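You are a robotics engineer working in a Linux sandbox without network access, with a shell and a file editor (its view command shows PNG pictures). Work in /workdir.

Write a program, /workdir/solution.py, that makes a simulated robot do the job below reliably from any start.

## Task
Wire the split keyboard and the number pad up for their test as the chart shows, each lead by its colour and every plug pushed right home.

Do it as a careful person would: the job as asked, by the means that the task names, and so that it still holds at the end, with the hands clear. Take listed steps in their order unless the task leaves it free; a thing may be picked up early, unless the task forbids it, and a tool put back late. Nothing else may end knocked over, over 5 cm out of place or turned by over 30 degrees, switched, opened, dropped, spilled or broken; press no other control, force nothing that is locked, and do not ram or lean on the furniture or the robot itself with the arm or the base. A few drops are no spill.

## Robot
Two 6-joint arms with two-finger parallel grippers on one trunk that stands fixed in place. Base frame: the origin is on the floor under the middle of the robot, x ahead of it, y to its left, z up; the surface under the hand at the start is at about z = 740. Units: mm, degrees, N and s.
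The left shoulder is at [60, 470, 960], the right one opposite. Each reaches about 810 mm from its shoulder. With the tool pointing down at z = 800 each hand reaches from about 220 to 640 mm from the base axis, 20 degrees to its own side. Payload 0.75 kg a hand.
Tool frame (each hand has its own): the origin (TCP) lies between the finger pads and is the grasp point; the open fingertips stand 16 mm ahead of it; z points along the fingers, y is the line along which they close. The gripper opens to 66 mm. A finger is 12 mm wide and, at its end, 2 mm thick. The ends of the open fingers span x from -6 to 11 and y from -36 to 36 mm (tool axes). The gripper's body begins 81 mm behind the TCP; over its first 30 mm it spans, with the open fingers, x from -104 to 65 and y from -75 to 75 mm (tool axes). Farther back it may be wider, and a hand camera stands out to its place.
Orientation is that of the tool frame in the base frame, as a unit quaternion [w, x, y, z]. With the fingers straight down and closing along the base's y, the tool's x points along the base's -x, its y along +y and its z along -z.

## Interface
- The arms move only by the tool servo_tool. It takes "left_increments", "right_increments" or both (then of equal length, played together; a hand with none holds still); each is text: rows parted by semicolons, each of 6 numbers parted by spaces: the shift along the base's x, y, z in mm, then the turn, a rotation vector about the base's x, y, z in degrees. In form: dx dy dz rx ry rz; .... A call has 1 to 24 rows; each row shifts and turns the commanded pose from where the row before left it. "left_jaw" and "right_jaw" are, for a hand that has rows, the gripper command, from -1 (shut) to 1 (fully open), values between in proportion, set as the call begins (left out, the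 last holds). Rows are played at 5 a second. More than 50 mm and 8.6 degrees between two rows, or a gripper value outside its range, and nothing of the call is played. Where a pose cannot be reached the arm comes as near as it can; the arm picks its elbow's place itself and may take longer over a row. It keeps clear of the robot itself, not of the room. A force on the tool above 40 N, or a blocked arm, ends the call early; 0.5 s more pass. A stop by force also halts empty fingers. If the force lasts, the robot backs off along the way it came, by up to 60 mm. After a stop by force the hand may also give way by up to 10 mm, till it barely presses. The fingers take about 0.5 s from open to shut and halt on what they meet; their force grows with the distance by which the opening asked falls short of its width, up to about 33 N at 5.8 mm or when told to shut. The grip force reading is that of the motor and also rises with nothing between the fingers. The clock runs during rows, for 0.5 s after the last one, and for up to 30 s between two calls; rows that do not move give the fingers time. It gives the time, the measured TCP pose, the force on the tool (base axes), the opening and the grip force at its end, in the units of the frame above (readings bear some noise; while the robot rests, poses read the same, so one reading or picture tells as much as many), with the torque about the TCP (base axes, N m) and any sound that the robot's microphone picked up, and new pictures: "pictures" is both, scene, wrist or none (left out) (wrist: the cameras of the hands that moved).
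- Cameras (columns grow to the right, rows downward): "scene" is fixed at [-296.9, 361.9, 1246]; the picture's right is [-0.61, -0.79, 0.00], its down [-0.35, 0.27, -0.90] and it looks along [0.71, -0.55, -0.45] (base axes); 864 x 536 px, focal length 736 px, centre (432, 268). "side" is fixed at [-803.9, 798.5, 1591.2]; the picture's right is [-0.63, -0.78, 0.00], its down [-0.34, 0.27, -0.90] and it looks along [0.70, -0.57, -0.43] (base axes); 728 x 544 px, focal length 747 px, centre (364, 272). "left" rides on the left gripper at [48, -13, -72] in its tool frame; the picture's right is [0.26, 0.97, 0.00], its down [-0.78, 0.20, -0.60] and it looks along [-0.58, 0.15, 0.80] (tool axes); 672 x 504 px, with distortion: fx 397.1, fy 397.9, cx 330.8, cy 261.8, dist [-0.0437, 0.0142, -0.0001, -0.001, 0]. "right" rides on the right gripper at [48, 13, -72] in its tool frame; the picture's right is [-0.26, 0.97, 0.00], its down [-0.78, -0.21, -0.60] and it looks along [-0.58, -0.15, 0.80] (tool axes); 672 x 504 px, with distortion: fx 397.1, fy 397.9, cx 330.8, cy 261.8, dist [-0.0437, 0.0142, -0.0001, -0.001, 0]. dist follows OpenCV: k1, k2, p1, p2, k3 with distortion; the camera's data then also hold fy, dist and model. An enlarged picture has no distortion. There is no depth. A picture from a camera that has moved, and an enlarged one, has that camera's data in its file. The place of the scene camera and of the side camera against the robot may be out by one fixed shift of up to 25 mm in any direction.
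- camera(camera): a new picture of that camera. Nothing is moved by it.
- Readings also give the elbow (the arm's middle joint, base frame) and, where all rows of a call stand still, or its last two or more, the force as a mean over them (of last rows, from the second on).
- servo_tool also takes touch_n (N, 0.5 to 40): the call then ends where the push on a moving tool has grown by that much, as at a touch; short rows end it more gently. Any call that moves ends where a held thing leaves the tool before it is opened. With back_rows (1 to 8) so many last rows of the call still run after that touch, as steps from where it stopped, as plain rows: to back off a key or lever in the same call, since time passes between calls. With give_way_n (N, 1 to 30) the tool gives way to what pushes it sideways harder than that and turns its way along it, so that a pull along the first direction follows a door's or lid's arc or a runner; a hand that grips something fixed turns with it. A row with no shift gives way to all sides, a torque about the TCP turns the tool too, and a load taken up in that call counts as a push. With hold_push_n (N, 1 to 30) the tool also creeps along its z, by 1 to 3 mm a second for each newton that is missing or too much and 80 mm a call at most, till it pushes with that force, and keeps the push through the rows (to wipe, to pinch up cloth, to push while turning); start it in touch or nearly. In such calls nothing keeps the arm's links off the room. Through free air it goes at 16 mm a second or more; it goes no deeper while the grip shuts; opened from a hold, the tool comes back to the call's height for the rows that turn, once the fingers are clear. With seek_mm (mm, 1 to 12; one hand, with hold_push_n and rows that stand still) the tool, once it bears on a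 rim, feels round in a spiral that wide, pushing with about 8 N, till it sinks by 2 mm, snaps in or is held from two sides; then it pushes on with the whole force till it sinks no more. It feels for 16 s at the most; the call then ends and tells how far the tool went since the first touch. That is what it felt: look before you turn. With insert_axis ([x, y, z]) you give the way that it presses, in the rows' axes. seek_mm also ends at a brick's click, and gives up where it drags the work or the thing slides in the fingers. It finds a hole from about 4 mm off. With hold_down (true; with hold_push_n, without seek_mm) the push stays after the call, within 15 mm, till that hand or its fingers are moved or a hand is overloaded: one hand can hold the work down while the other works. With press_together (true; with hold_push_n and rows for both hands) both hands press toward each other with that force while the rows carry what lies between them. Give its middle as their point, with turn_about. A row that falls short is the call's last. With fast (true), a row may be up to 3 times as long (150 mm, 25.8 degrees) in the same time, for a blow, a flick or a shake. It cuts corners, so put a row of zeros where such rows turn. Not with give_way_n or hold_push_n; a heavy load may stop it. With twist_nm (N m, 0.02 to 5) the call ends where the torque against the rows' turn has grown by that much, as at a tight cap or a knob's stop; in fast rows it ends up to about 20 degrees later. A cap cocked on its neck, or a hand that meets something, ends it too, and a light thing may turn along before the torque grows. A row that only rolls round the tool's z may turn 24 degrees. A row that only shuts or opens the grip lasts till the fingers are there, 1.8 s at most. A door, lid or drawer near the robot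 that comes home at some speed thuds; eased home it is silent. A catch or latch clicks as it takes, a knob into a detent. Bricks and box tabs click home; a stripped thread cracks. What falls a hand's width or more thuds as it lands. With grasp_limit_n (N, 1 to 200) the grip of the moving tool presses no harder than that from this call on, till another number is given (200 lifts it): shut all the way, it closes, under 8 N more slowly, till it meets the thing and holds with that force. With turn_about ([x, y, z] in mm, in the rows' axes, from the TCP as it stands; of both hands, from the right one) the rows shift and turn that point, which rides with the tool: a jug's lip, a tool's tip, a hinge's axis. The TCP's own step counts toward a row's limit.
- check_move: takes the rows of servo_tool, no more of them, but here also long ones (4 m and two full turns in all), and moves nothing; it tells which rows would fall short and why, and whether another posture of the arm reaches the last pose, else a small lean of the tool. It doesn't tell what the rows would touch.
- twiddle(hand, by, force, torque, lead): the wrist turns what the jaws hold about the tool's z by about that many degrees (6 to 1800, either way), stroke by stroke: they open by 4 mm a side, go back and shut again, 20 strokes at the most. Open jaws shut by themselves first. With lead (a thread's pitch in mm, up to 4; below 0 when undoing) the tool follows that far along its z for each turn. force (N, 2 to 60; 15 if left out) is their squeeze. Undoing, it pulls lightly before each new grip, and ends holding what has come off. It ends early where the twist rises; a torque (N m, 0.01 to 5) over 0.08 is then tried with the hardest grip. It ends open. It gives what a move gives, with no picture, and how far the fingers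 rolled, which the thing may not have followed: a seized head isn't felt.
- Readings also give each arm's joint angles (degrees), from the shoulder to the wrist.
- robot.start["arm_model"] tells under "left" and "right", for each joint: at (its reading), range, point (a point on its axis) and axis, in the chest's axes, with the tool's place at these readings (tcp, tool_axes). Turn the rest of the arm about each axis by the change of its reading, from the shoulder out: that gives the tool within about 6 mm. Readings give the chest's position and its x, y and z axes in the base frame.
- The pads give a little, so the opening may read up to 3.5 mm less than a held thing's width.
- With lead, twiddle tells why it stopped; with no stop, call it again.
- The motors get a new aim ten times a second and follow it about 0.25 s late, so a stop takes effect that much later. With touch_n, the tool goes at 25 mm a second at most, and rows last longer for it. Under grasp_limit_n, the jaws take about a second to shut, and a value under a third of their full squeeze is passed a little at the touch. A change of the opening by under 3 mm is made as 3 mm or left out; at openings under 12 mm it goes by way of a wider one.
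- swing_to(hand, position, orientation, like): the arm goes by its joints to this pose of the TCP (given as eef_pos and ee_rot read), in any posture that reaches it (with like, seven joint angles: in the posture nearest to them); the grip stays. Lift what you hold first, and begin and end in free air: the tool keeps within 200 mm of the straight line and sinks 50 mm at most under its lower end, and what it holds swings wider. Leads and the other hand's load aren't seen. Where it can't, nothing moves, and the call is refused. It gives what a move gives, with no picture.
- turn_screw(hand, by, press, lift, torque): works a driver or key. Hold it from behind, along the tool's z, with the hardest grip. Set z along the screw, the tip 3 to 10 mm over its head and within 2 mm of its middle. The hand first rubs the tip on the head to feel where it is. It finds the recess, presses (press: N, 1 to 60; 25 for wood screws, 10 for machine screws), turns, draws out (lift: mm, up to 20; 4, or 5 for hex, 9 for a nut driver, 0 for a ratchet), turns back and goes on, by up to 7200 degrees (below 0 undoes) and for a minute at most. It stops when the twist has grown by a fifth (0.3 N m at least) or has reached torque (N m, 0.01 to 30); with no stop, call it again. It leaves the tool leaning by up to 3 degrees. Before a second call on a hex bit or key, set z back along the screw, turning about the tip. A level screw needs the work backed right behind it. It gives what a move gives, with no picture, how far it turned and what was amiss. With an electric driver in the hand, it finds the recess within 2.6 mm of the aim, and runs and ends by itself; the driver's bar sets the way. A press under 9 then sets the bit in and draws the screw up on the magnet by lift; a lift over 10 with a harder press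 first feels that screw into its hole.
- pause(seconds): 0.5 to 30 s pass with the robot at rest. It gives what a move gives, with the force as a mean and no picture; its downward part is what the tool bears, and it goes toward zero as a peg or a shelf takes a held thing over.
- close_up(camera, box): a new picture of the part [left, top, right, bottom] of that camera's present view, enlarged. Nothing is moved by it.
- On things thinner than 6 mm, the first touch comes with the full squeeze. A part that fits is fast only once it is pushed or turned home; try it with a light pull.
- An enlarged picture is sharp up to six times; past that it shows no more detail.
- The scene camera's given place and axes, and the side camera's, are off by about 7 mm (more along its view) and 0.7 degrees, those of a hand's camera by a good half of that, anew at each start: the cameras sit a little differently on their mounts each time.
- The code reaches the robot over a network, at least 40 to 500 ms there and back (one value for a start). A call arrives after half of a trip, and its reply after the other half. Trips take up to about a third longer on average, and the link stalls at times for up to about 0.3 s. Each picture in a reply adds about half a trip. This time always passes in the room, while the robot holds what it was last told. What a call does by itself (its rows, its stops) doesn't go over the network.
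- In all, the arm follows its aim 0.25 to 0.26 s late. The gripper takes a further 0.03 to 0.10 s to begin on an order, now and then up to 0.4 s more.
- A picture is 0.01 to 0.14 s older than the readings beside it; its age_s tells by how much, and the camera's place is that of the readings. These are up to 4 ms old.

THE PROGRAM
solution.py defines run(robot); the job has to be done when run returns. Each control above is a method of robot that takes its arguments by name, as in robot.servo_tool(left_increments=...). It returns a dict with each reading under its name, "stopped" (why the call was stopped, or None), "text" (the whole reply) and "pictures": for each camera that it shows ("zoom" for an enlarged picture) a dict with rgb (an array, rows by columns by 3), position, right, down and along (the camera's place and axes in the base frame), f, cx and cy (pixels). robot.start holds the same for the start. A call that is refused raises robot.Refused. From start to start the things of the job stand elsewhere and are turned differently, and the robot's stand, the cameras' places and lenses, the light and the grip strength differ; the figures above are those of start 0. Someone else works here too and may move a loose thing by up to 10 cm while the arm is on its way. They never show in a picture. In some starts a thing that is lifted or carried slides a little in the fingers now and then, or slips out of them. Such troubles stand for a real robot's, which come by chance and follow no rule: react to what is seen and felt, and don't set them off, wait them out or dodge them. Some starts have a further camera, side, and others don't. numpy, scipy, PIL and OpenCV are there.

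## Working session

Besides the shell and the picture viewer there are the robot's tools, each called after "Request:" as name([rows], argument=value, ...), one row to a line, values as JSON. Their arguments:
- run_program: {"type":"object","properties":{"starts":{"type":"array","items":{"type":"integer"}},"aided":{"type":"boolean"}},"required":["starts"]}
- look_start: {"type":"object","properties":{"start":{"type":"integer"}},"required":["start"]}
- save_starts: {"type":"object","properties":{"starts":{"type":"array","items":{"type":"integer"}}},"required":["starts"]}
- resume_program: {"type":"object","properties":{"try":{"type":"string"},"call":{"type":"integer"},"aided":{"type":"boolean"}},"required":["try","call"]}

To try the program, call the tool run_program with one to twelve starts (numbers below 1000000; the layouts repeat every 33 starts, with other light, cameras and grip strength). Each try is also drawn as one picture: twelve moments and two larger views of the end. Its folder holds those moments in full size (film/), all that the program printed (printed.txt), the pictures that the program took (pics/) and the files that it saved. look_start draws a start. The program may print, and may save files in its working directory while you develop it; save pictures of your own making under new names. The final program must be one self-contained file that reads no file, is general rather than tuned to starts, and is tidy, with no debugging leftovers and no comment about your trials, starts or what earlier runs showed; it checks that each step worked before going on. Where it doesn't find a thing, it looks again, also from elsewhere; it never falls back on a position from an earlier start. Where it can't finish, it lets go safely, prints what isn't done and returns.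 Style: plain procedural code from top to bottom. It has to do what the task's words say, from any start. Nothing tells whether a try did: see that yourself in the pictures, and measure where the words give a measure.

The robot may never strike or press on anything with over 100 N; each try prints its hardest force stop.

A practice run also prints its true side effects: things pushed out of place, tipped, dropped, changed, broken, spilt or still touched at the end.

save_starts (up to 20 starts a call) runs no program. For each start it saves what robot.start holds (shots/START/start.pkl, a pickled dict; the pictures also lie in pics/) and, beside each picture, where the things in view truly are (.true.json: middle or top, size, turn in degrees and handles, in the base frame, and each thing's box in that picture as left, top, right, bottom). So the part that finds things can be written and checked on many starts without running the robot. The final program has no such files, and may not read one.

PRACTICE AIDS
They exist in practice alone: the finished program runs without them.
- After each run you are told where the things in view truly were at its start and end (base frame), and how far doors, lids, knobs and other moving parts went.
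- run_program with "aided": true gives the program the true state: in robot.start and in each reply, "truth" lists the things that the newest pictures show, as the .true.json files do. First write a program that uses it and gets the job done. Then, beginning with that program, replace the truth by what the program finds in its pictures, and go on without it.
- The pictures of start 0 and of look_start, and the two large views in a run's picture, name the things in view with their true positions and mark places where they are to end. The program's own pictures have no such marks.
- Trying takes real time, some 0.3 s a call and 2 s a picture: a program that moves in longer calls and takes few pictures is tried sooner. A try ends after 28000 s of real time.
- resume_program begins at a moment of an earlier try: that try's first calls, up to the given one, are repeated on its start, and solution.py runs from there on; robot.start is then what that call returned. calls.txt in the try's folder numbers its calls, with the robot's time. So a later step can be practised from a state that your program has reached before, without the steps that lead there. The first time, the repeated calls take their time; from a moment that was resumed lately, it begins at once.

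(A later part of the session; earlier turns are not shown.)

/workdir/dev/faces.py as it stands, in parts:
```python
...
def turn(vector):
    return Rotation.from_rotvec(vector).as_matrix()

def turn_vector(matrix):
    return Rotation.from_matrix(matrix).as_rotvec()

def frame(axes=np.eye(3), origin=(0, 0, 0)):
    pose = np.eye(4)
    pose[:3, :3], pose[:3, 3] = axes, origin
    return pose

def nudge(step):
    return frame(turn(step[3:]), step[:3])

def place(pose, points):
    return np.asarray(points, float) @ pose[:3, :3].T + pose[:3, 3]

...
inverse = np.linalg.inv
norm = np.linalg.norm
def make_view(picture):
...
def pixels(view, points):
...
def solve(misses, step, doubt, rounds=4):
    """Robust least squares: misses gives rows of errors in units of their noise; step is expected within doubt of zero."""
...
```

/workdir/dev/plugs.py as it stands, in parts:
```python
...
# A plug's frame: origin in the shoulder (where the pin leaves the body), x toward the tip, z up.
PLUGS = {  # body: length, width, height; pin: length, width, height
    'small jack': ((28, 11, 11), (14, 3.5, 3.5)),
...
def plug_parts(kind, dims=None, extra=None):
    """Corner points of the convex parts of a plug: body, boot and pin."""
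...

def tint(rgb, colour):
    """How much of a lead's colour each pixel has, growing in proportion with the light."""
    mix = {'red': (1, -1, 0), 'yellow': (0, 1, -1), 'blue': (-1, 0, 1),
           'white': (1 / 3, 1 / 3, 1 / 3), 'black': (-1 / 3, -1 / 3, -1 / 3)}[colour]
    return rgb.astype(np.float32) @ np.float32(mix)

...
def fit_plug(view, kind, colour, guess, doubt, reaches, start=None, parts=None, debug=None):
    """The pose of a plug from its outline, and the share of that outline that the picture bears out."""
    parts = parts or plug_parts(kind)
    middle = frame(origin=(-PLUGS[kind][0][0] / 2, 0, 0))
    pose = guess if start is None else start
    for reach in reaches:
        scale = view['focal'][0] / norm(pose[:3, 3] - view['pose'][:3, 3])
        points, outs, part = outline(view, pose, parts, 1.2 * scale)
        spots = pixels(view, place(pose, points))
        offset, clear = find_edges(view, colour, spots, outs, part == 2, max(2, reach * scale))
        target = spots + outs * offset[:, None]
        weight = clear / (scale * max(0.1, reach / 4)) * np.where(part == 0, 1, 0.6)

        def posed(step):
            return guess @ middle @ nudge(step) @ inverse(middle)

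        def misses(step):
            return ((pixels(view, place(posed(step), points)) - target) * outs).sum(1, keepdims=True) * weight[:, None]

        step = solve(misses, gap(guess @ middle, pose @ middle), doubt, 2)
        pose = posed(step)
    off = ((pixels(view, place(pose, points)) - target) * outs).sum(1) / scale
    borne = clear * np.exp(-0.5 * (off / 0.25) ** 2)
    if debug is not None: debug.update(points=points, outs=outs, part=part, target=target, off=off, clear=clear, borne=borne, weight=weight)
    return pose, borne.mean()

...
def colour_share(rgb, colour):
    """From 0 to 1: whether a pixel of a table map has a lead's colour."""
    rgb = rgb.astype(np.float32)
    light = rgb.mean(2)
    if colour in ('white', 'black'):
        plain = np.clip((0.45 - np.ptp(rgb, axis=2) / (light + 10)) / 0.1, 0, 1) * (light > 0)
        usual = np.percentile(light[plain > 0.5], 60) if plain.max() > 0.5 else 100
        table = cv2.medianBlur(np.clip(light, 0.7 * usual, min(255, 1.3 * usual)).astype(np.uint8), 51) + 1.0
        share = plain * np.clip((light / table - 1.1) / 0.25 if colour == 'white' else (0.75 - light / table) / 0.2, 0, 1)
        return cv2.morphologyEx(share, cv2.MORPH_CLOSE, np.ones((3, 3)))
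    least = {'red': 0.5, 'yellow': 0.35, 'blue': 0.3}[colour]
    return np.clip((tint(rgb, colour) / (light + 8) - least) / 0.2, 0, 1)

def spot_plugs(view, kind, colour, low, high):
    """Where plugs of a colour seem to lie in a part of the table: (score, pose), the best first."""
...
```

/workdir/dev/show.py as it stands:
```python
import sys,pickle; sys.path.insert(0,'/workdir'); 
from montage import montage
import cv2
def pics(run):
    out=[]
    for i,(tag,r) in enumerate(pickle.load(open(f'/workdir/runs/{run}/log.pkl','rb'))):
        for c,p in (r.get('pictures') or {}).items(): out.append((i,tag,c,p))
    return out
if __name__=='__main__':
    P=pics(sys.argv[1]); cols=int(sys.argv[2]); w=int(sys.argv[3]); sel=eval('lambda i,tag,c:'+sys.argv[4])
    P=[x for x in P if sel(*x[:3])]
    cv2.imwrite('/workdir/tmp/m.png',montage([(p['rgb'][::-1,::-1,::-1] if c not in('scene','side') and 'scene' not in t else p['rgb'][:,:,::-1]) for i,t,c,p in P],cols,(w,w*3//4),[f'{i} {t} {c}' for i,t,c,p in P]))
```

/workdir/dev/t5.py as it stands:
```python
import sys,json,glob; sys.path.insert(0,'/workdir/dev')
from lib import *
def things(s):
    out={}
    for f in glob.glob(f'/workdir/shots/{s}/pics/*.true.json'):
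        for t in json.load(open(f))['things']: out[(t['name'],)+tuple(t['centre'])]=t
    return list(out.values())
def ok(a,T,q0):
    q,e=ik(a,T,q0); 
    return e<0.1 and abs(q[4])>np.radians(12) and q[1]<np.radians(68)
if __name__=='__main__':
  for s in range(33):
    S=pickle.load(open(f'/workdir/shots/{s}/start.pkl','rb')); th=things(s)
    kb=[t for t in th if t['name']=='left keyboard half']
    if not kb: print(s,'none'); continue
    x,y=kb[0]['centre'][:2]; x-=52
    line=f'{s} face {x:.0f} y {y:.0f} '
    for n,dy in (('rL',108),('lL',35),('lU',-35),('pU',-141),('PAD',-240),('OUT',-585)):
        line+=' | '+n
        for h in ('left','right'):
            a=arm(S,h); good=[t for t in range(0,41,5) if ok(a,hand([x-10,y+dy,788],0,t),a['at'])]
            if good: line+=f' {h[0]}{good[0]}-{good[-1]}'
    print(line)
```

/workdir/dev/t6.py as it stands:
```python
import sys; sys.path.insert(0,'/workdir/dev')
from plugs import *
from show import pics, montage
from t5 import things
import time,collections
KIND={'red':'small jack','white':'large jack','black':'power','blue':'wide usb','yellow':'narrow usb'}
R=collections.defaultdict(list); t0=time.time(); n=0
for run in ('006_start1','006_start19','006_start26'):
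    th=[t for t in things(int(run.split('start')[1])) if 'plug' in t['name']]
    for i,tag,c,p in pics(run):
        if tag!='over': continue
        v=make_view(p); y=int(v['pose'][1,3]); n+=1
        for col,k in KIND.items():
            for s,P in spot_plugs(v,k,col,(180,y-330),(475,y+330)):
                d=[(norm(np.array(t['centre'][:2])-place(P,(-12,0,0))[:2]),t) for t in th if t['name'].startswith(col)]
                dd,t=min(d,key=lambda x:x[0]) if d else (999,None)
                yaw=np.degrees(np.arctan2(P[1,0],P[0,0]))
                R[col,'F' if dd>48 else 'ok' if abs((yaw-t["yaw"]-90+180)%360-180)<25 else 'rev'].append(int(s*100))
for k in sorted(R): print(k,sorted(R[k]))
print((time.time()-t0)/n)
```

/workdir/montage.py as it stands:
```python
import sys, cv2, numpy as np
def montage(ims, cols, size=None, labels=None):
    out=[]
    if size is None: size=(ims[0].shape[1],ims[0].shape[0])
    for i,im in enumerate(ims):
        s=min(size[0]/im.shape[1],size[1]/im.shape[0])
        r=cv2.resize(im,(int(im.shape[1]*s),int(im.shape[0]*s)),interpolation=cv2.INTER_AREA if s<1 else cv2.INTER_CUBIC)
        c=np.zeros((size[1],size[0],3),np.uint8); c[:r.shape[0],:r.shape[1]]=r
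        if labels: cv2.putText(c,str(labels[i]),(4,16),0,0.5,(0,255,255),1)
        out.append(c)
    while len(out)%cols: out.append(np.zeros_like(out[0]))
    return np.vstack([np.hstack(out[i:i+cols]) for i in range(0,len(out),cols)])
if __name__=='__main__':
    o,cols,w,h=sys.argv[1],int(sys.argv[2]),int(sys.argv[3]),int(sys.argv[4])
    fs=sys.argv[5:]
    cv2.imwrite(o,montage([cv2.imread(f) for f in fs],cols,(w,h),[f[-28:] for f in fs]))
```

View /workdir/tmp/m.png

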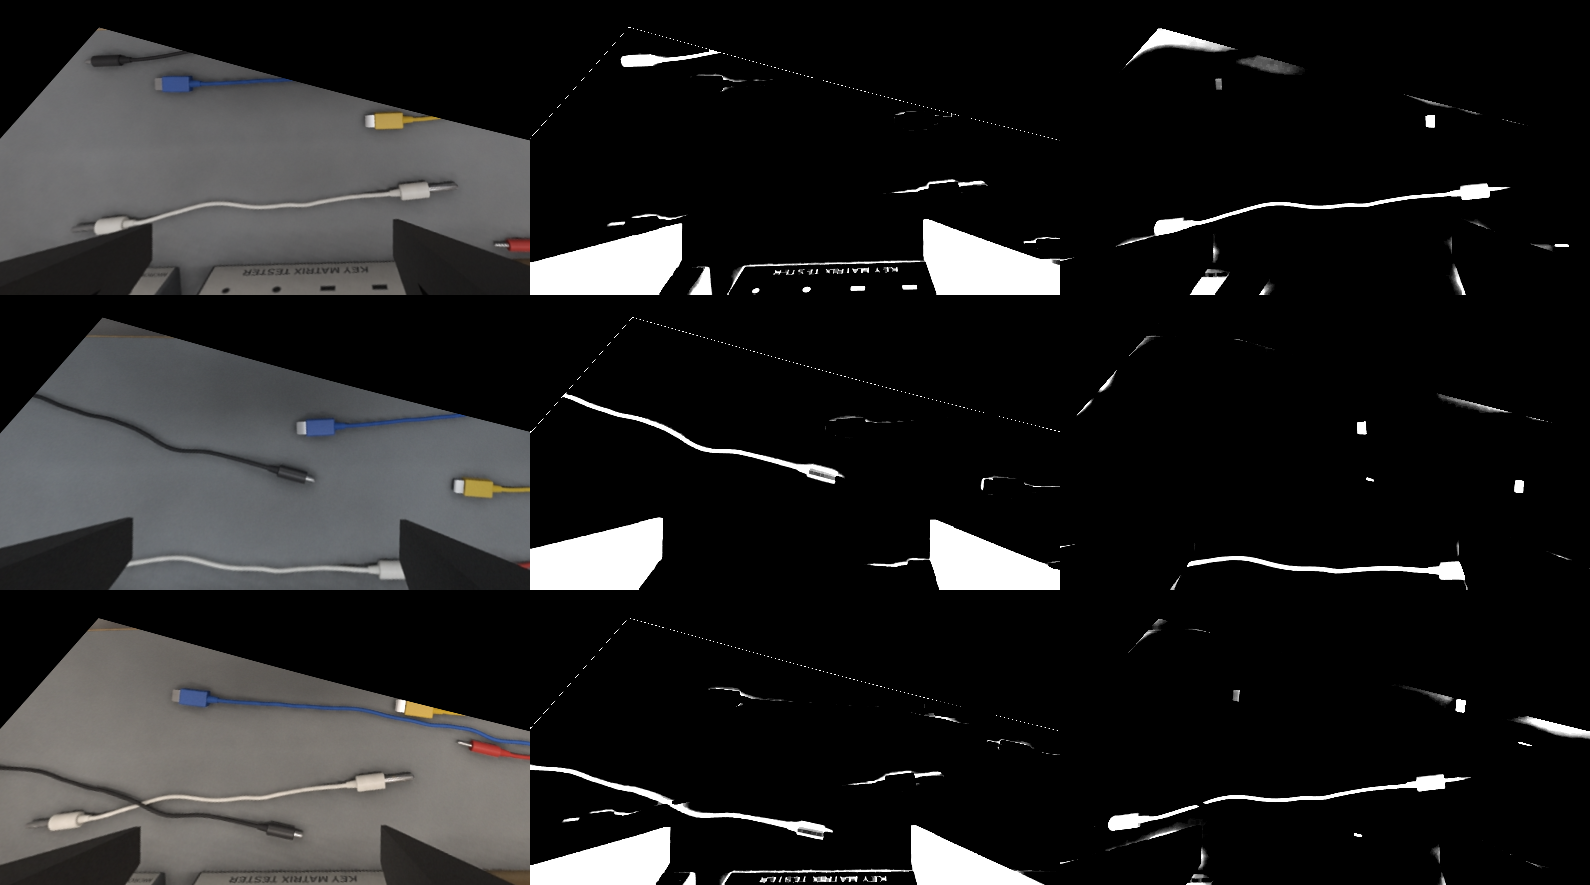

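```bash
cd /workdir; sed -i "s/'yellow': 0.35/'yellow': 0.3/; s/cv2.MORPH_CLOSE, np.ones((3, 3)))/cv2.MORPH_CLOSE, np.ones((5, 5) if colour == 'black' else (3, 3)))/" dev/plugs.py; python3 dev/t6.py | grep -E "yellow|black"
cat > dev/t7.py <<'E'
import sys; sys.path.insert(0,'/workdir/dev')
from plugs import *
from show import pics, montage
import time,pickle
np.set_printoptions(precision=2,suppress=True,linewidth=200)
def draw(v,pose,d):
    im=np.clip(v['rgb'][:,:,::-1]*1.4,0,255).astype(np.uint8).copy()
    for s,t,b in zip(pixels(v,place(pose,d['points'])),d['target'],d['borne']):
        cv2.circle(im,tuple(np.int32(s*16)),20,(0,255,0) if b>0.5 else (255,0,255),-1,cv2.LINE_AA,4)
    return im[::-1,::-1]
def crop(v,pose,im,kind):
    c=pixels(v,place(pose,(-12,0,0))); c=np.array(im.shape[1::-1])-1-c
    return cv2.getRectSubPix(np.ascontiguousarray(im),(440,440),tuple(map(float,c)))
if __name__=='__main__':
  out=[];ims=[];lab=[]
  for run in ('006_start1','006_start19','006_start26'):
    for i,tag,c,p in pics(run):
        if c!='zoom' or 'plug' not in tag: continue
        col=tag.split()[0]; kind=' '.join(tag.split()[1:-1]); v=make_view(p)
        ray=v['pose'][:3,:3]@np.r_[(np.array([336,253])-v['centre'])/v['focal'],1]; X=v['pose'][:3,3]+ray*(745-v['pose'][2,3])/ray[2]
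        f=spot_plugs(v,kind,col,np.int32(X[:2]-80),np.int32(X[:2]+80))
        if not f: continue
        d={}; t0=time.time()
        pose,q=fit_plug(v,kind,col,f[0][1],np.r_[10,10,10,np.radians([4,4,10])],(3,2,1.5,1,.6,.4),debug=d)
        if q<0.3: continue
        out.append((run,i,kind,col,pose,f[0][1])); ims.append(crop(v,pose,draw(v,pose,d),kind)); lab.append(f'{run[9:]} {i} q{q:.2f} {time.time()-t0:.2f}s z{pose[2,3]:.0f}')
  pickle.dump(out,open('/workdir/tmp/t7.pkl','wb'))
  o=np.argsort([x[2] for x in out],kind='stable')
  cv2.imwrite('/workdir/tmp/m.png',montage([ims[k] for k in o],6,(300,300),[lab[k] for k in o]))
E
python3 dev/t7.py
```

```text
('black', 'F') [51, 54, 58]
('black', 'ok') [70, 77, 81, 84, 86, 86, 89, 93, 93, 97, 99]
('yellow', 'ok') [73, 86, 94, 95, 96, 97, 97, 98, 98, 99, 99, 99, 99, 100, 100]
```

View /workdir/tmp/m.png

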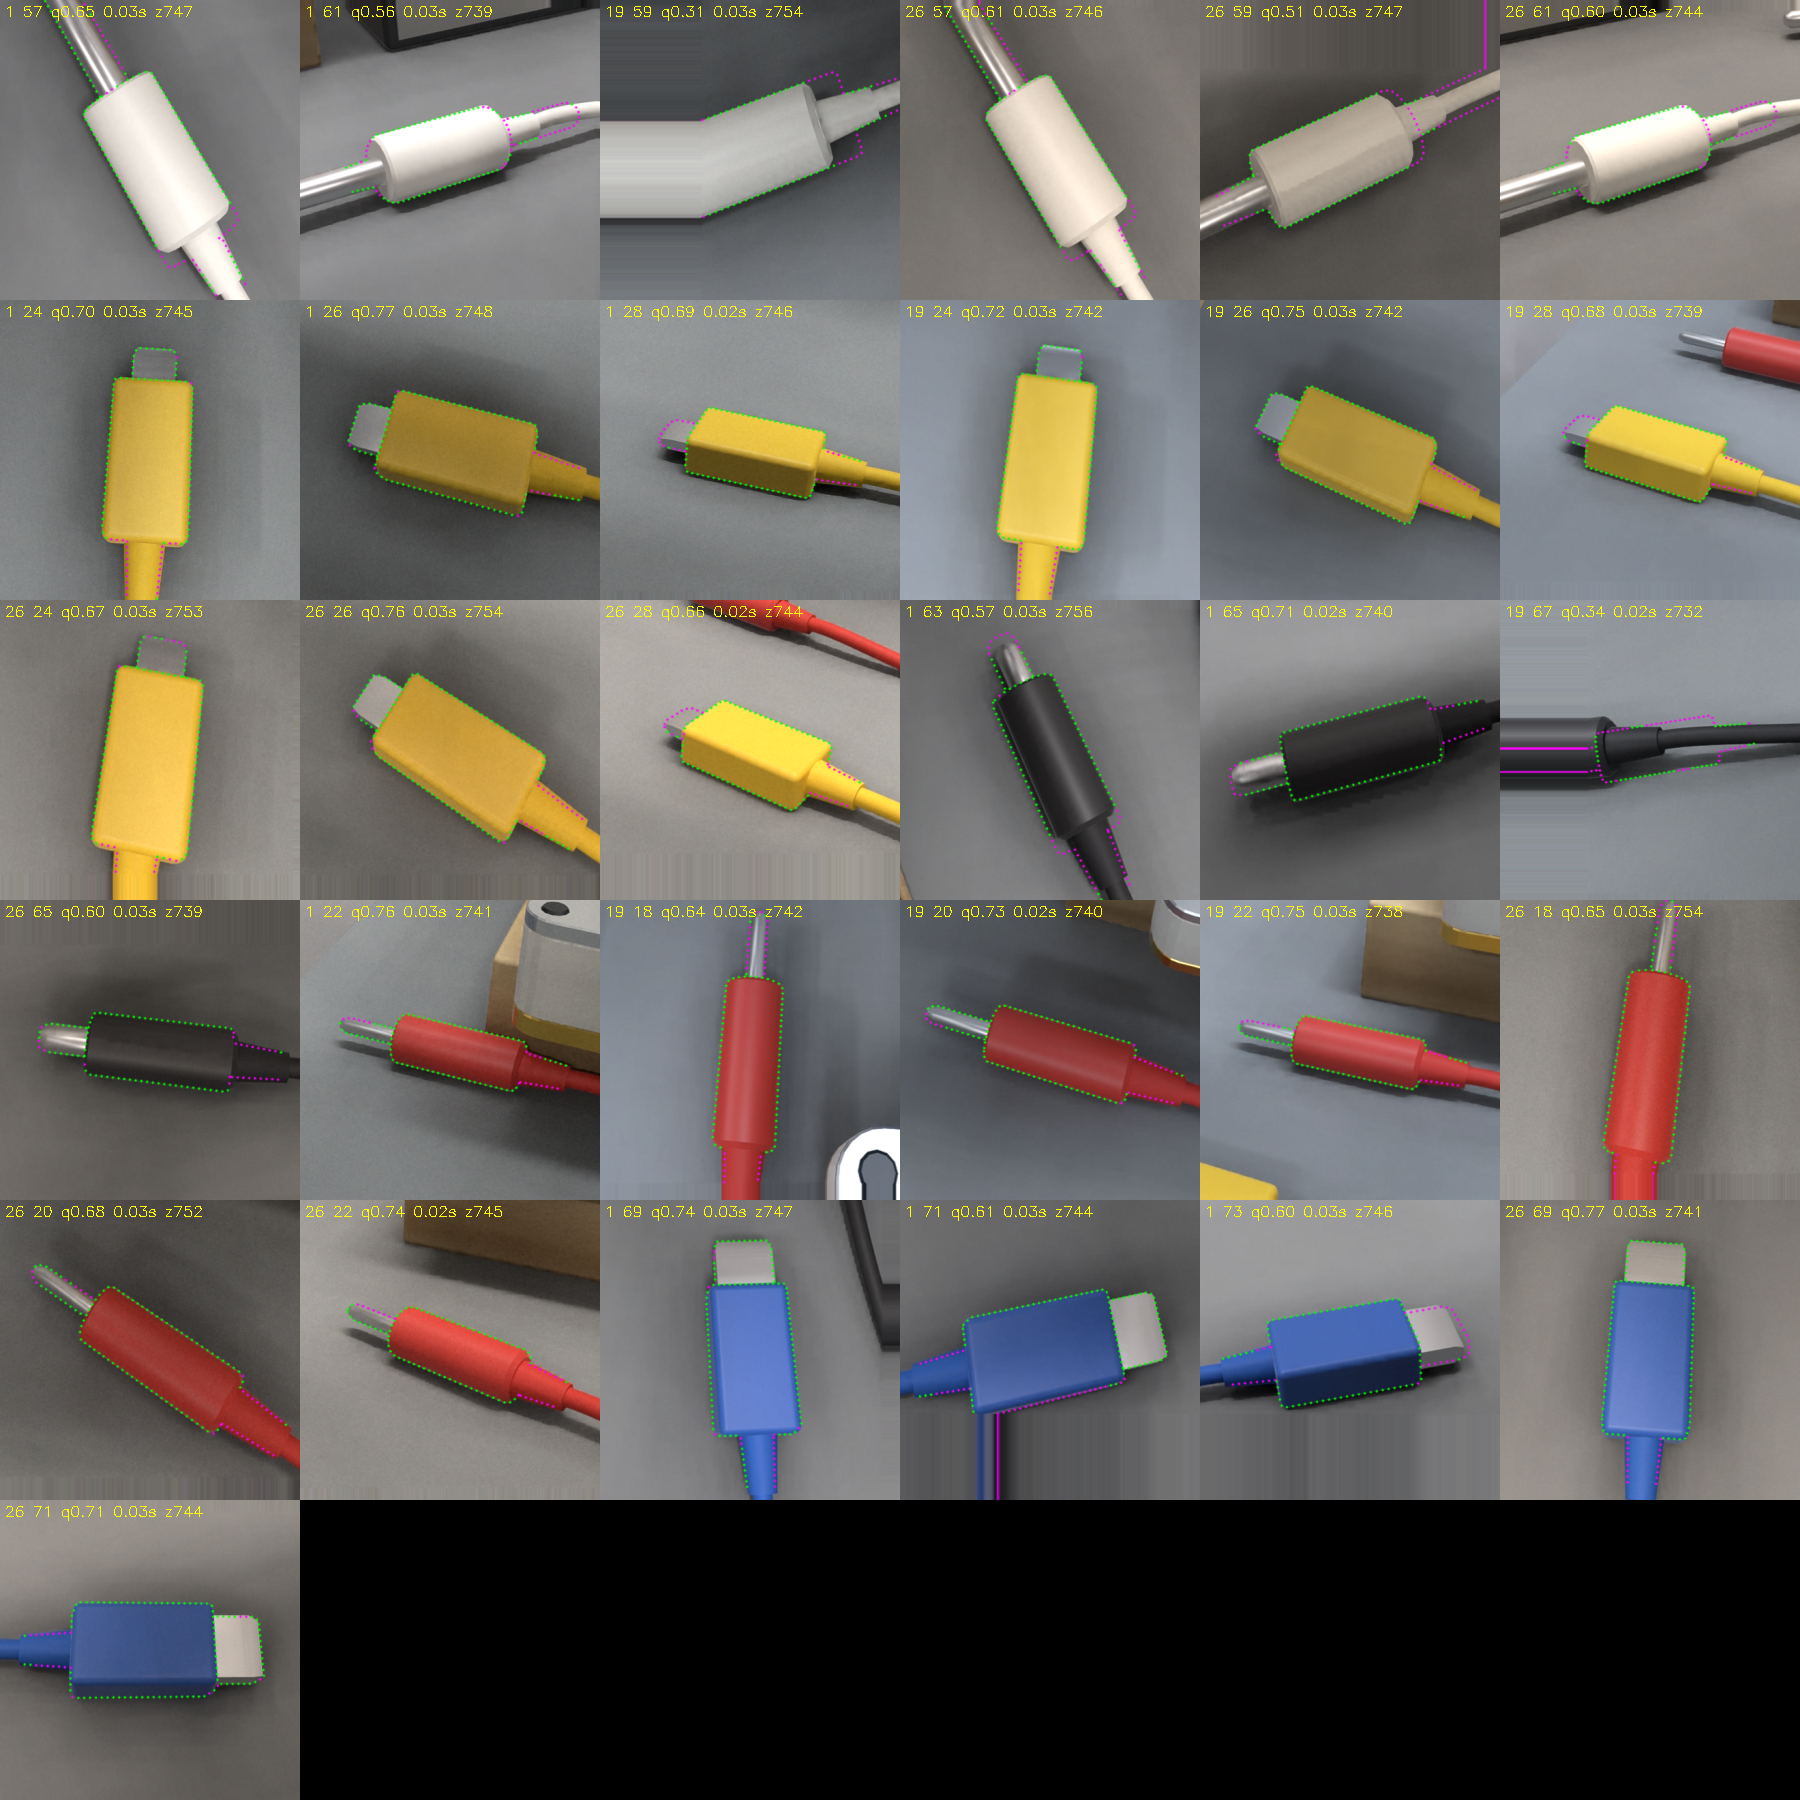

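```bash
cd /workdir; cat > dev/t8.py <<'E'
import sys; sys.path.insert(0,'/workdir/dev')
from plugs import *
import plugs
from show import pics
import pickle
out=pickle.load(open('/workdir/tmp/t7.pkl','rb'))
PP={r:{x[0]:x[3] for x in pics(r)} for r in {o[0] for o in out}}
START={'small jack':[28,11,11,14,3.5,3.5],'large jack':[28,15,15,30,6.35,6.35],'power':[28,12,12,9.5,5.5,5.5],'narrow usb':[28,15,9,6.5,8.4,2.6],'wide usb':[28,16,10,9,12,4.5]}
for kind in START:
    items=[(make_view(PP[r][i]),col,pose) for r,i,k,col,pose,g in out if k==kind and (r,i) not in(('006_start19',59),('006_start19',67))]
    x=dict(zip(['L','W','H','P','B','T'],START[kind])); x.update(boot=10.,b0=3.7,b1=2.6,bevel=1.0,taper=2.,shrink=0.7)
    flat='usb' in kind
    def parts(x): return plug_parts(kind,((x['L'],x['W'],x['H']),(x['P'],x['B'],x['T'] if flat else x['B'])),x)
    doubt=np.r_[10,10,10,np.radians([4,4,10])]
    poses=[fit_plug(v,kind,c,p,doubt,(3,2,1,.6),parts=parts(x))[0] for v,c,p in items]
    for it in range(6):
        # linearised joint fit of the dimensions and the poses
        keys=[k for k in x if k not in(('W',) if flat else ('W','H','T'))]
        A=[];b=[]
        H=np.zeros((len(keys),len(keys))); g=np.zeros(len(keys)); qs=[]
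        for n,(v,c,p) in enumerate(items):
            d={}; poses[n],q=fit_plug(v,kind,c,p,doubt,(1,.8),start=poses[n],parts=parts(x),debug=d); qs.append(q)
            P=poses[n]; sc=v['focal'][0]/norm(P[:3,3]-v['pose'][:3,3])
            def dist(x,P):
                rims=[cv2.convexHull(pixels(v,place(P,pt)).astype(np.float32)) for pt in parts(x)]
                return np.array([cv2.pointPolygonTest(rims[int(k)],tuple(map(float,t)),True) for k,t in zip(d['part'],d['target'])])/sc
            r0=dist(x,P); w=d['clear']**2/(1+(r0/0.3)**2)/0.01
            Jd=np.stack([(dist({**x,k:x[k]+0.05},P)-r0)/0.05 for k in keys],1)
            Jp=np.stack([(dist(x,P@nudge(0.005*u))-r0)/0.005 for u in np.diag(doubt)],1)
            Hp=Jp.T*w@Jp+np.eye(6); C=Jd.T*w@Jp
            H+=Jd.T*w@Jd-C@np.linalg.solve(Hp,C.T); g+=Jd.T*w@r0-C@np.linalg.solve(Hp,Jp.T*w@r0)
        dx=-np.linalg.solve(H+np.eye(len(keys))*20,g)
        for k,e in zip(keys,dx): x[k]+=np.clip(e,-.5,.5)
    print(kind,len(items),'q %.2f'%np.mean(qs),{k:round(float(e),2) for k,e in x.items()},'z',np.round([p[2,3] for p in poses]))
E
python3 dev/t8.py
```

```text
small jack 7 q 0.80 {'L': 28.37, 'W': 11.0, 'H': 11.0, 'P': 13.21, 'B': 2.88, 'T': 3.5, 'boot': 10.02, 'b0': 3.8, 'b1': 2.81, 'bevel': 1.34, 'taper': 1.86, 'shrink': 0.71} z [741. 742. 740. 738. 754. 753. 745.]
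large jack 5 q 0.66 {'L': 27.73, 'W': 15.0, 'H': 15.0, 'P': 27.88, 'B': 5.57, 'T': 6.35, 'boot': 10.02, 'b0': 3.74, 'b1': 2.74, 'bevel': 0.81, 'taper': 4.26, 'shrink': 1.13} z [747. 741. 747. 746. 746.]
power 3 q 0.76 {'L': 28.46, 'W': 12.0, 'H': 12.0, 'P': 9.37, 'B': 5.69, 'T': 5.5, 'boot': 10.03, 'b0': 3.81, 'b1': 2.89, 'bevel': 1.02, 'taper': 1.98, 'shrink': 1.3} z [755. 741. 741.]
narrow usb 9 q 0.89 {'L': 27.95, 'W': 15.0, 'H': 8.78, 'P': 6.5, 'B': 8.31, 'T': 2.73, 'boot': 10.02, 'b0': 3.78, 'b1': 2.79, 'bevel': 1.43, 'taper': 2.29, 'shrink': 0.68} z [745. 746. 744. 742. 741. 738. 754. 752. 744.]
wide usb 5 q 0.92 {'L': 28.08, 'W': 16.0, 'H': 9.87, 'P': 8.99, 'B': 12.09, 'T': 4.69, 'boot': 10.02, 'b0': 3.78, 'b1': 2.77, 'bevel': 1.39, 'taper': 1.88, 'shrink': 0.75} z [746. 744. 742. 743. 743.]
```

```bash
cd /workdir; python3 - <<'E'
s=open('dev/plugs.py').read()
a=s.index("PLUGS = {"); b=s.index("def tint")
s=s[:a]+'''BODY, BOOT = 28.0, 10.0
PLUGS = {  # body: length, width, height; pin: length, width, height
    'small jack': ((28, 10.87, 10.87), (14, 3.4, 3.4)),
    'large jack': ((28, 14.83, 14.83), (30, 6.25, 6.25)),
    'power': ((28, 11.86, 11.86), (9.5, 5.5, 5.5)),
    'narrow usb': ((28, 15, 8.9), (6.5, 8.3, 2.6)),
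    'wide usb': ((28, 16, 9.9), (9, 12, 4.6)),
}

def plug_parts(kind):
    """Corner points of the convex parts of a plug: body, boot and pin."""
    (length, width, height), (reach, broad, thick) = PLUGS[kind]
    angles = np.radians(np.arange(0, 360, 15) + 7.5)
    circle = np.stack([np.cos(angles), np.sin(angles)], 1)

    def ring(x, width, height, radius):
        across = np.sign(circle) * [width / 2 - radius, height / 2 - radius] + radius * circle
        return np.c_[np.full(len(angles), x), across]

    flat = 'usb' in kind
    bevel = 1.4 if flat else 1.1
    body = [ring(x, width - 2 * less, height - 2 * less, (bevel if flat else width / 2) - less)
            for depth, less in ((0, bevel), (0.3 * bevel, 0.3 * bevel), (bevel, 0)) for x in (-depth, depth - BODY)]
    boot = [ring(x, 2 * r, 2 * r, r) for x, r in ((-BODY, 3.8), (-BODY - BOOT, 2.8))]
    pin = [ring(x, broad - 2 * less, thick - 2 * less, 0.1 if flat else broad / 2 - less)
           for x, less in ((0, 0), (reach - 2, 0), (reach, 0.7 if flat else 0.25 * broad))]
    return [np.vstack(part) for part in (body, boot, pin)]

'''+s[b:]
s=s.replace("np.where(part == 0, 1, 0.6)","np.where(part == 2, 0.6 if 'usb' in kind else 0.3, 1)")
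open('dev/plugs.py','w').write(s)
E
cat > dev/t9.py <<'E'
import sys; sys.path.insert(0,'/workdir/dev')
from t7 import *
from kin import pose as rpose
ims=[];lab=[]
for run in ('005_start0','005_start19','005_start26'):
  L=pickle.load(open(f'/workdir/runs/{run}/log.pkl','rb'))
  for i,(tag,r) in enumerate(L):
    if 'cmd' in r: last=r
    if tag not in('held','front') or 'zoom' not in (r.get('pictures') or {}): continue
    h=r['hand']; w=last[h+'_width']
    if w<5 or w>17: continue
    kind,col={'left':{10:('small jack','red'),14:('narrow usb','yellow')},'right':{10:('power','black'),11:('power','black'),14:('large jack','white'),13:('large jack','white'),15:('wide usb','yellow')}}[h].get(round(w),(None,None))
    if not kind: print(run,i,h,w); continue
    v=make_view(r['pictures']['zoom']); T=rpose(last,h); best=None
    for dx in (-6,-3,0,3,6):
      for dz in (-4,0,4):
        t=np.radians(20); G=T@frame(turn([0,t,0])@np.diag([-1.,1,-1]),(0,0,10))@frame(origin=(14+dx,0,dz))
        d={}; P,q=fit_plug(v,kind,col,G,np.r_[5,4,5,np.radians([3,8,3])],(3,2,1.5,1,.6,.4),debug=d)
        if best is None or q>best[0]: best=q,P,d
    q,P,d=best; H=inverse(T)@P
    print(run,i,kind,'q %.2f'%q,H[:3,3],np.degrees(turn_vector(np.diag([-1.,1,-1])@H[:3,:3])))
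    ims.append(draw(v,P,d)); lab.append(f'{run} {i}')
cv2.imwrite('/workdir/tmp/m.png',montage(ims,3,(600,450),lab))
E
python3 dev/t9.py
```

```text
005_start0 9 small jack q 0.47 [-12.25  -1.77  21.22] [-1.21 34.03  0.98]
005_start0 12 small jack q 0.50 [-12.54  -1.04  20.67] [ 1.87 17.67 -1.17]
005_start0 26 narrow usb q 0.52 [-13.61  -1.82  22.23] [ 1.15 19.63 -1.64]
005_start0 29 narrow usb q 0.58 [-13.53  -1.35  22.2 ] [ 1.76 19.41 -1.3 ]
005_start0 78 power q 0.20 [-5.8  -4.49 19.28] [ 2.16 10.61 -1.33]
005_start0 81 power q 0.20 [-5.82 -3.74 20.77] [ 0.65 16.44 -2.36]
005_start19 44 wide usb q 0.55 [-11.49  -2.65   4.84] [-0.52 11.08 -0.47]
005_start19 47 wide usb q 0.41 [-13.44  -3.7    7.45] [ 0.47 10.3  -0.23]
005_start26 9 small jack q 0.11 [-10.57   3.75  11.18] [ 0.37 17.26  2.05]
005_start26 12 small jack q 0.12 [-19.51  -1.58  18.03] [ 0.59 24.56  0.19]
005_start26 26 narrow usb q 0.17 [-8.79 -1.8  18.73] [ 0.47 29.38 -0.17]
005_start26 29 narrow usb q 0.24 [-16.75   0.01  22.39] [-0.15 32.03  4.8 ]
005_start26 44 wide usb q 0.12 [-3.87 -1.29 17.47] [-1.24 24.2   0.29]
005_start26 47 wide usb q 0.12 [-4.46 -1.45 17.8 ] [-1.12 24.23  0.64]
005_start26 61 wide usb q 0.17 [1.34 0.85 9.87] [-4.87 33.04  2.92]
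005_start26 64 wide usb q 0.07 [-22.56   0.63  11.35] [-2.01 20.38 -0.54]
```

View /workdir/tmp/m.png

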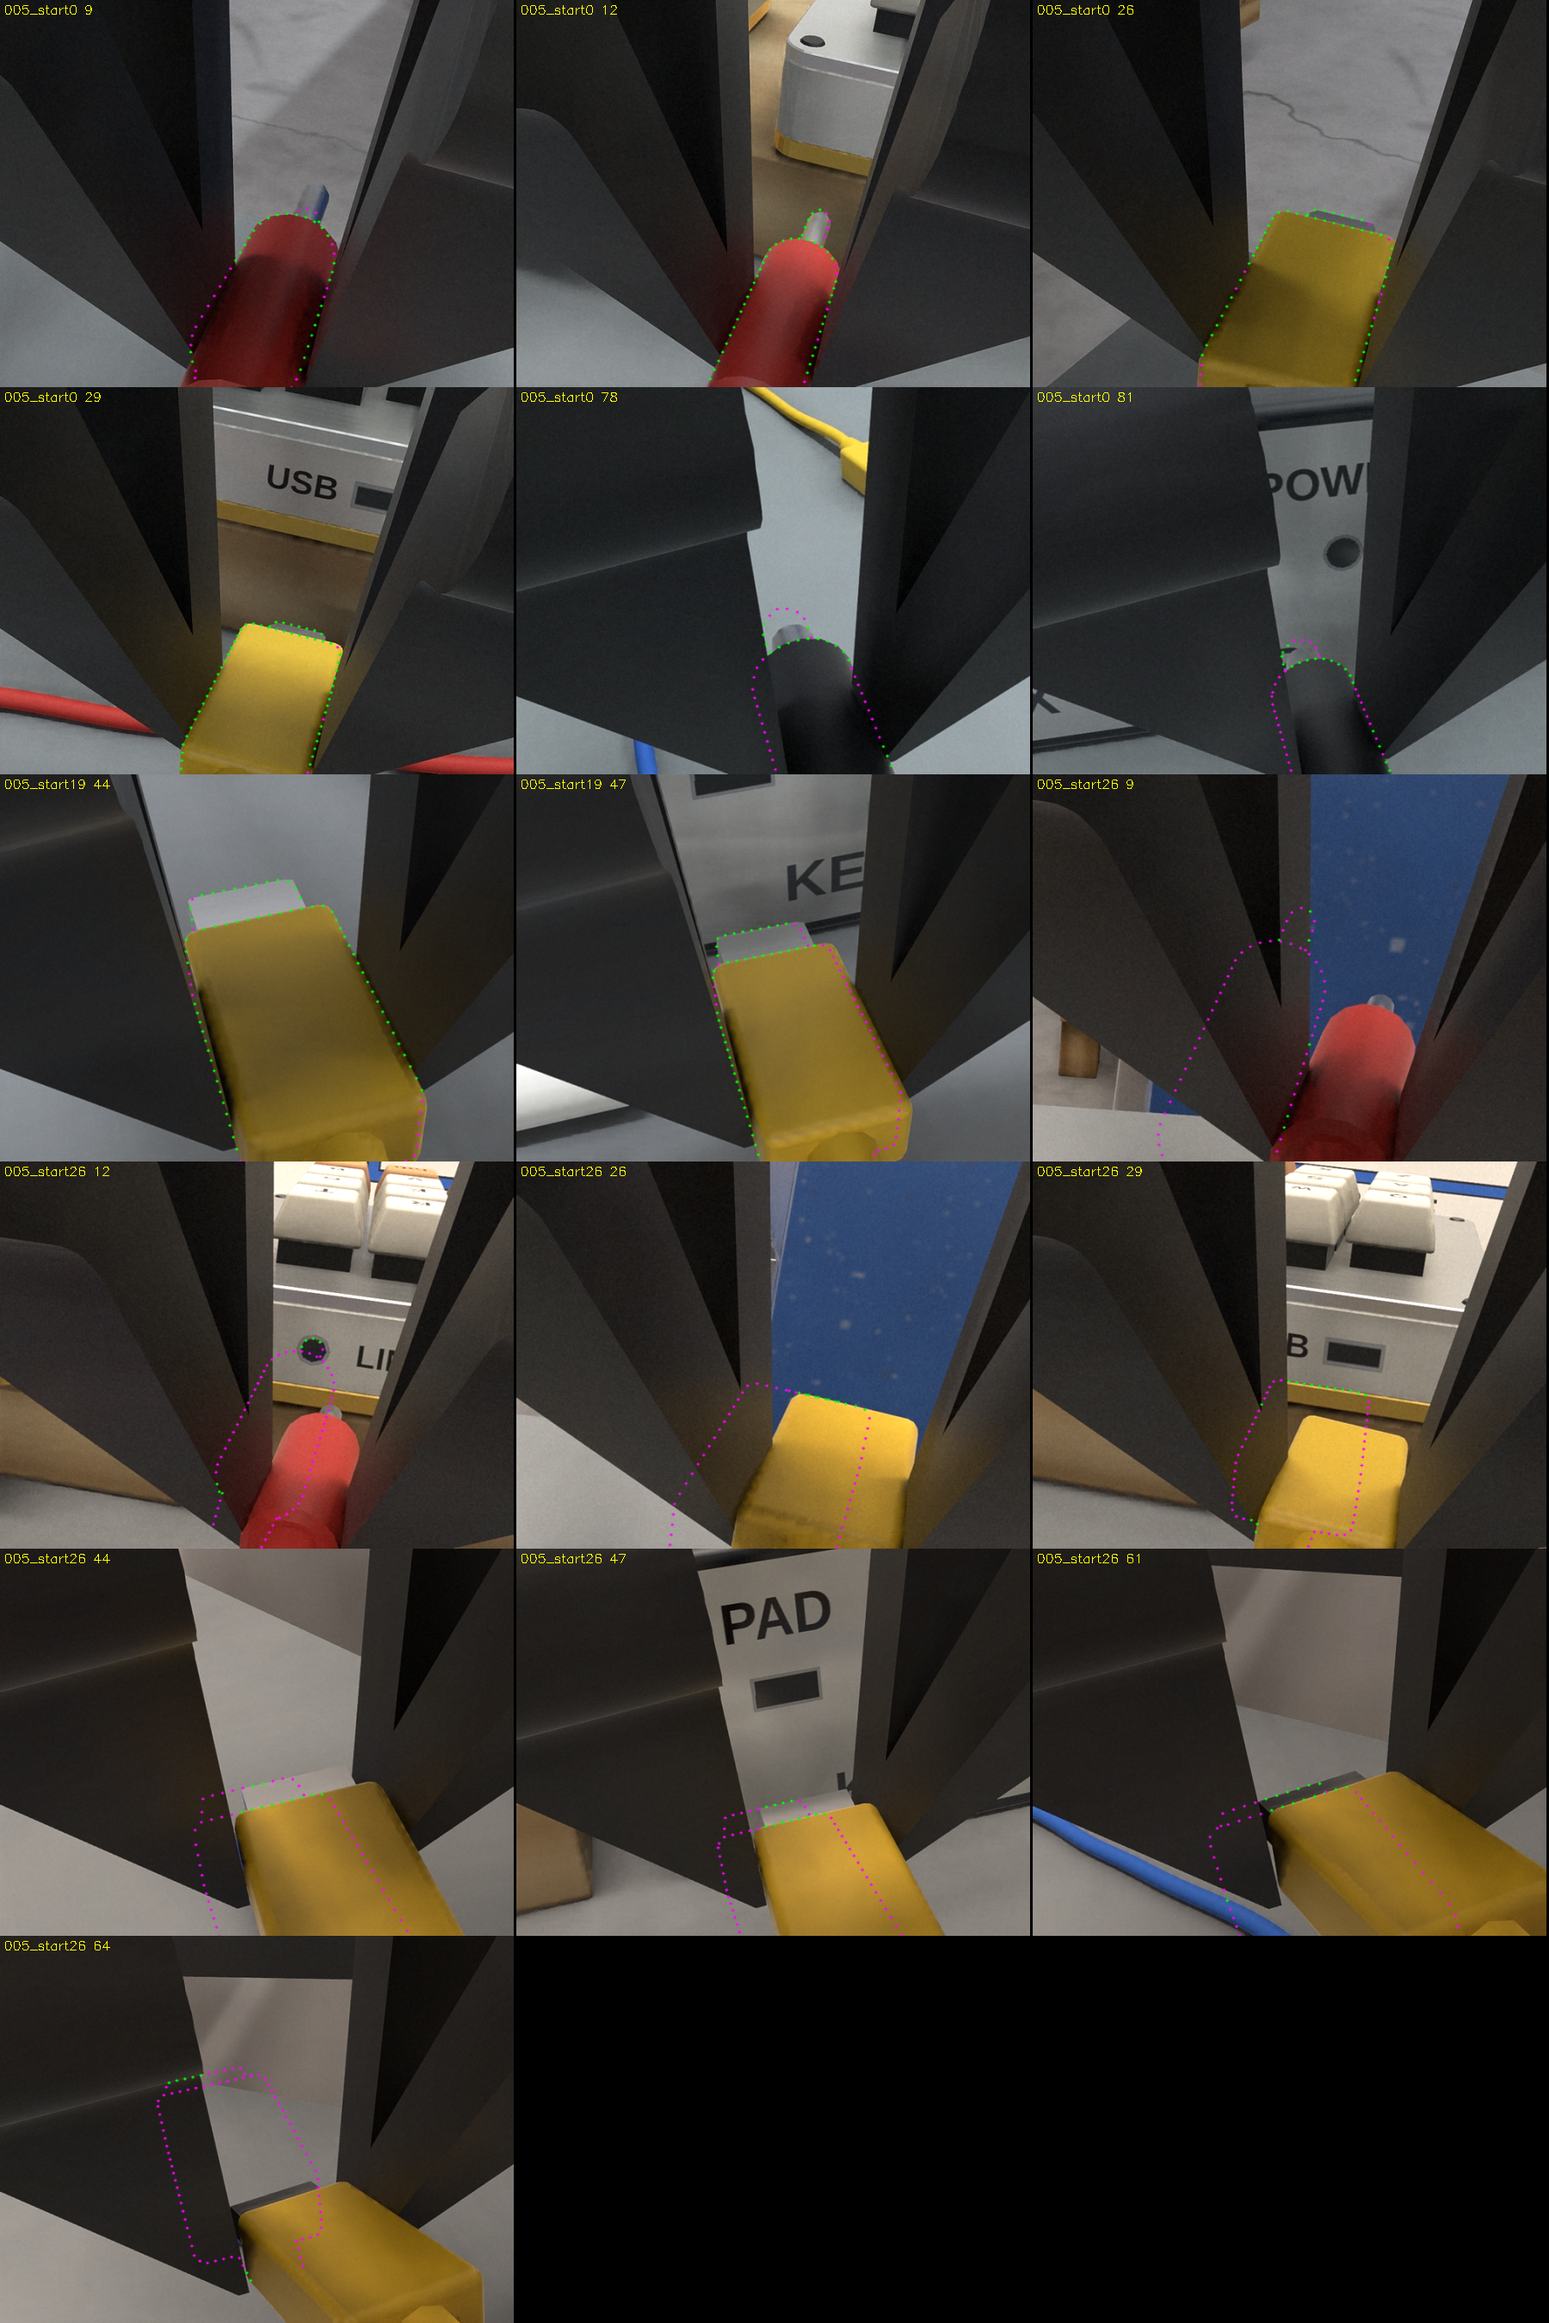

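```bash
cd /workdir; cat > dev/t10.py <<'E'
import sys; sys.path.insert(0,'/workdir/dev')
from t7 import *
from kin import pose as rpose
ims=[];lab=[]
for s in (0,26,19):
  S=pickle.load(open(f'/workdir/shots/{s}/start.pkl','rb'))
  for h in ('left','right'):
    v=make_view(S['pictures'][h]); T=rpose(S,h)
    im=cv2.resize(np.clip((v['rgb'][:,:,::-1]/255.)**0.6*300,0,255).astype(np.uint8),None,fx=3,fy=3,interpolation=cv2.INTER_CUBIC)
    for side in (1,-1):
        for x in (-6,6,11):
            cv2.drawMarker(im,tuple(np.int32(pixels(v,place(T,(x,side*33,16)))*3+1)),(0,255,0),0,8)
        c=pixels(v,place(T,(2,side*33,16)))*3+1
        ims.append(cv2.getRectSubPix(im,(330,330),tuple(map(float,c)))[::-1,::-1]); lab.append(f'{s} {h} {side}')
cv2.imwrite('/workdir/tmp/m.png',montage(ims,4,(330,330),lab))
E
python3 dev/t10.py
```

```text
(no output)
```

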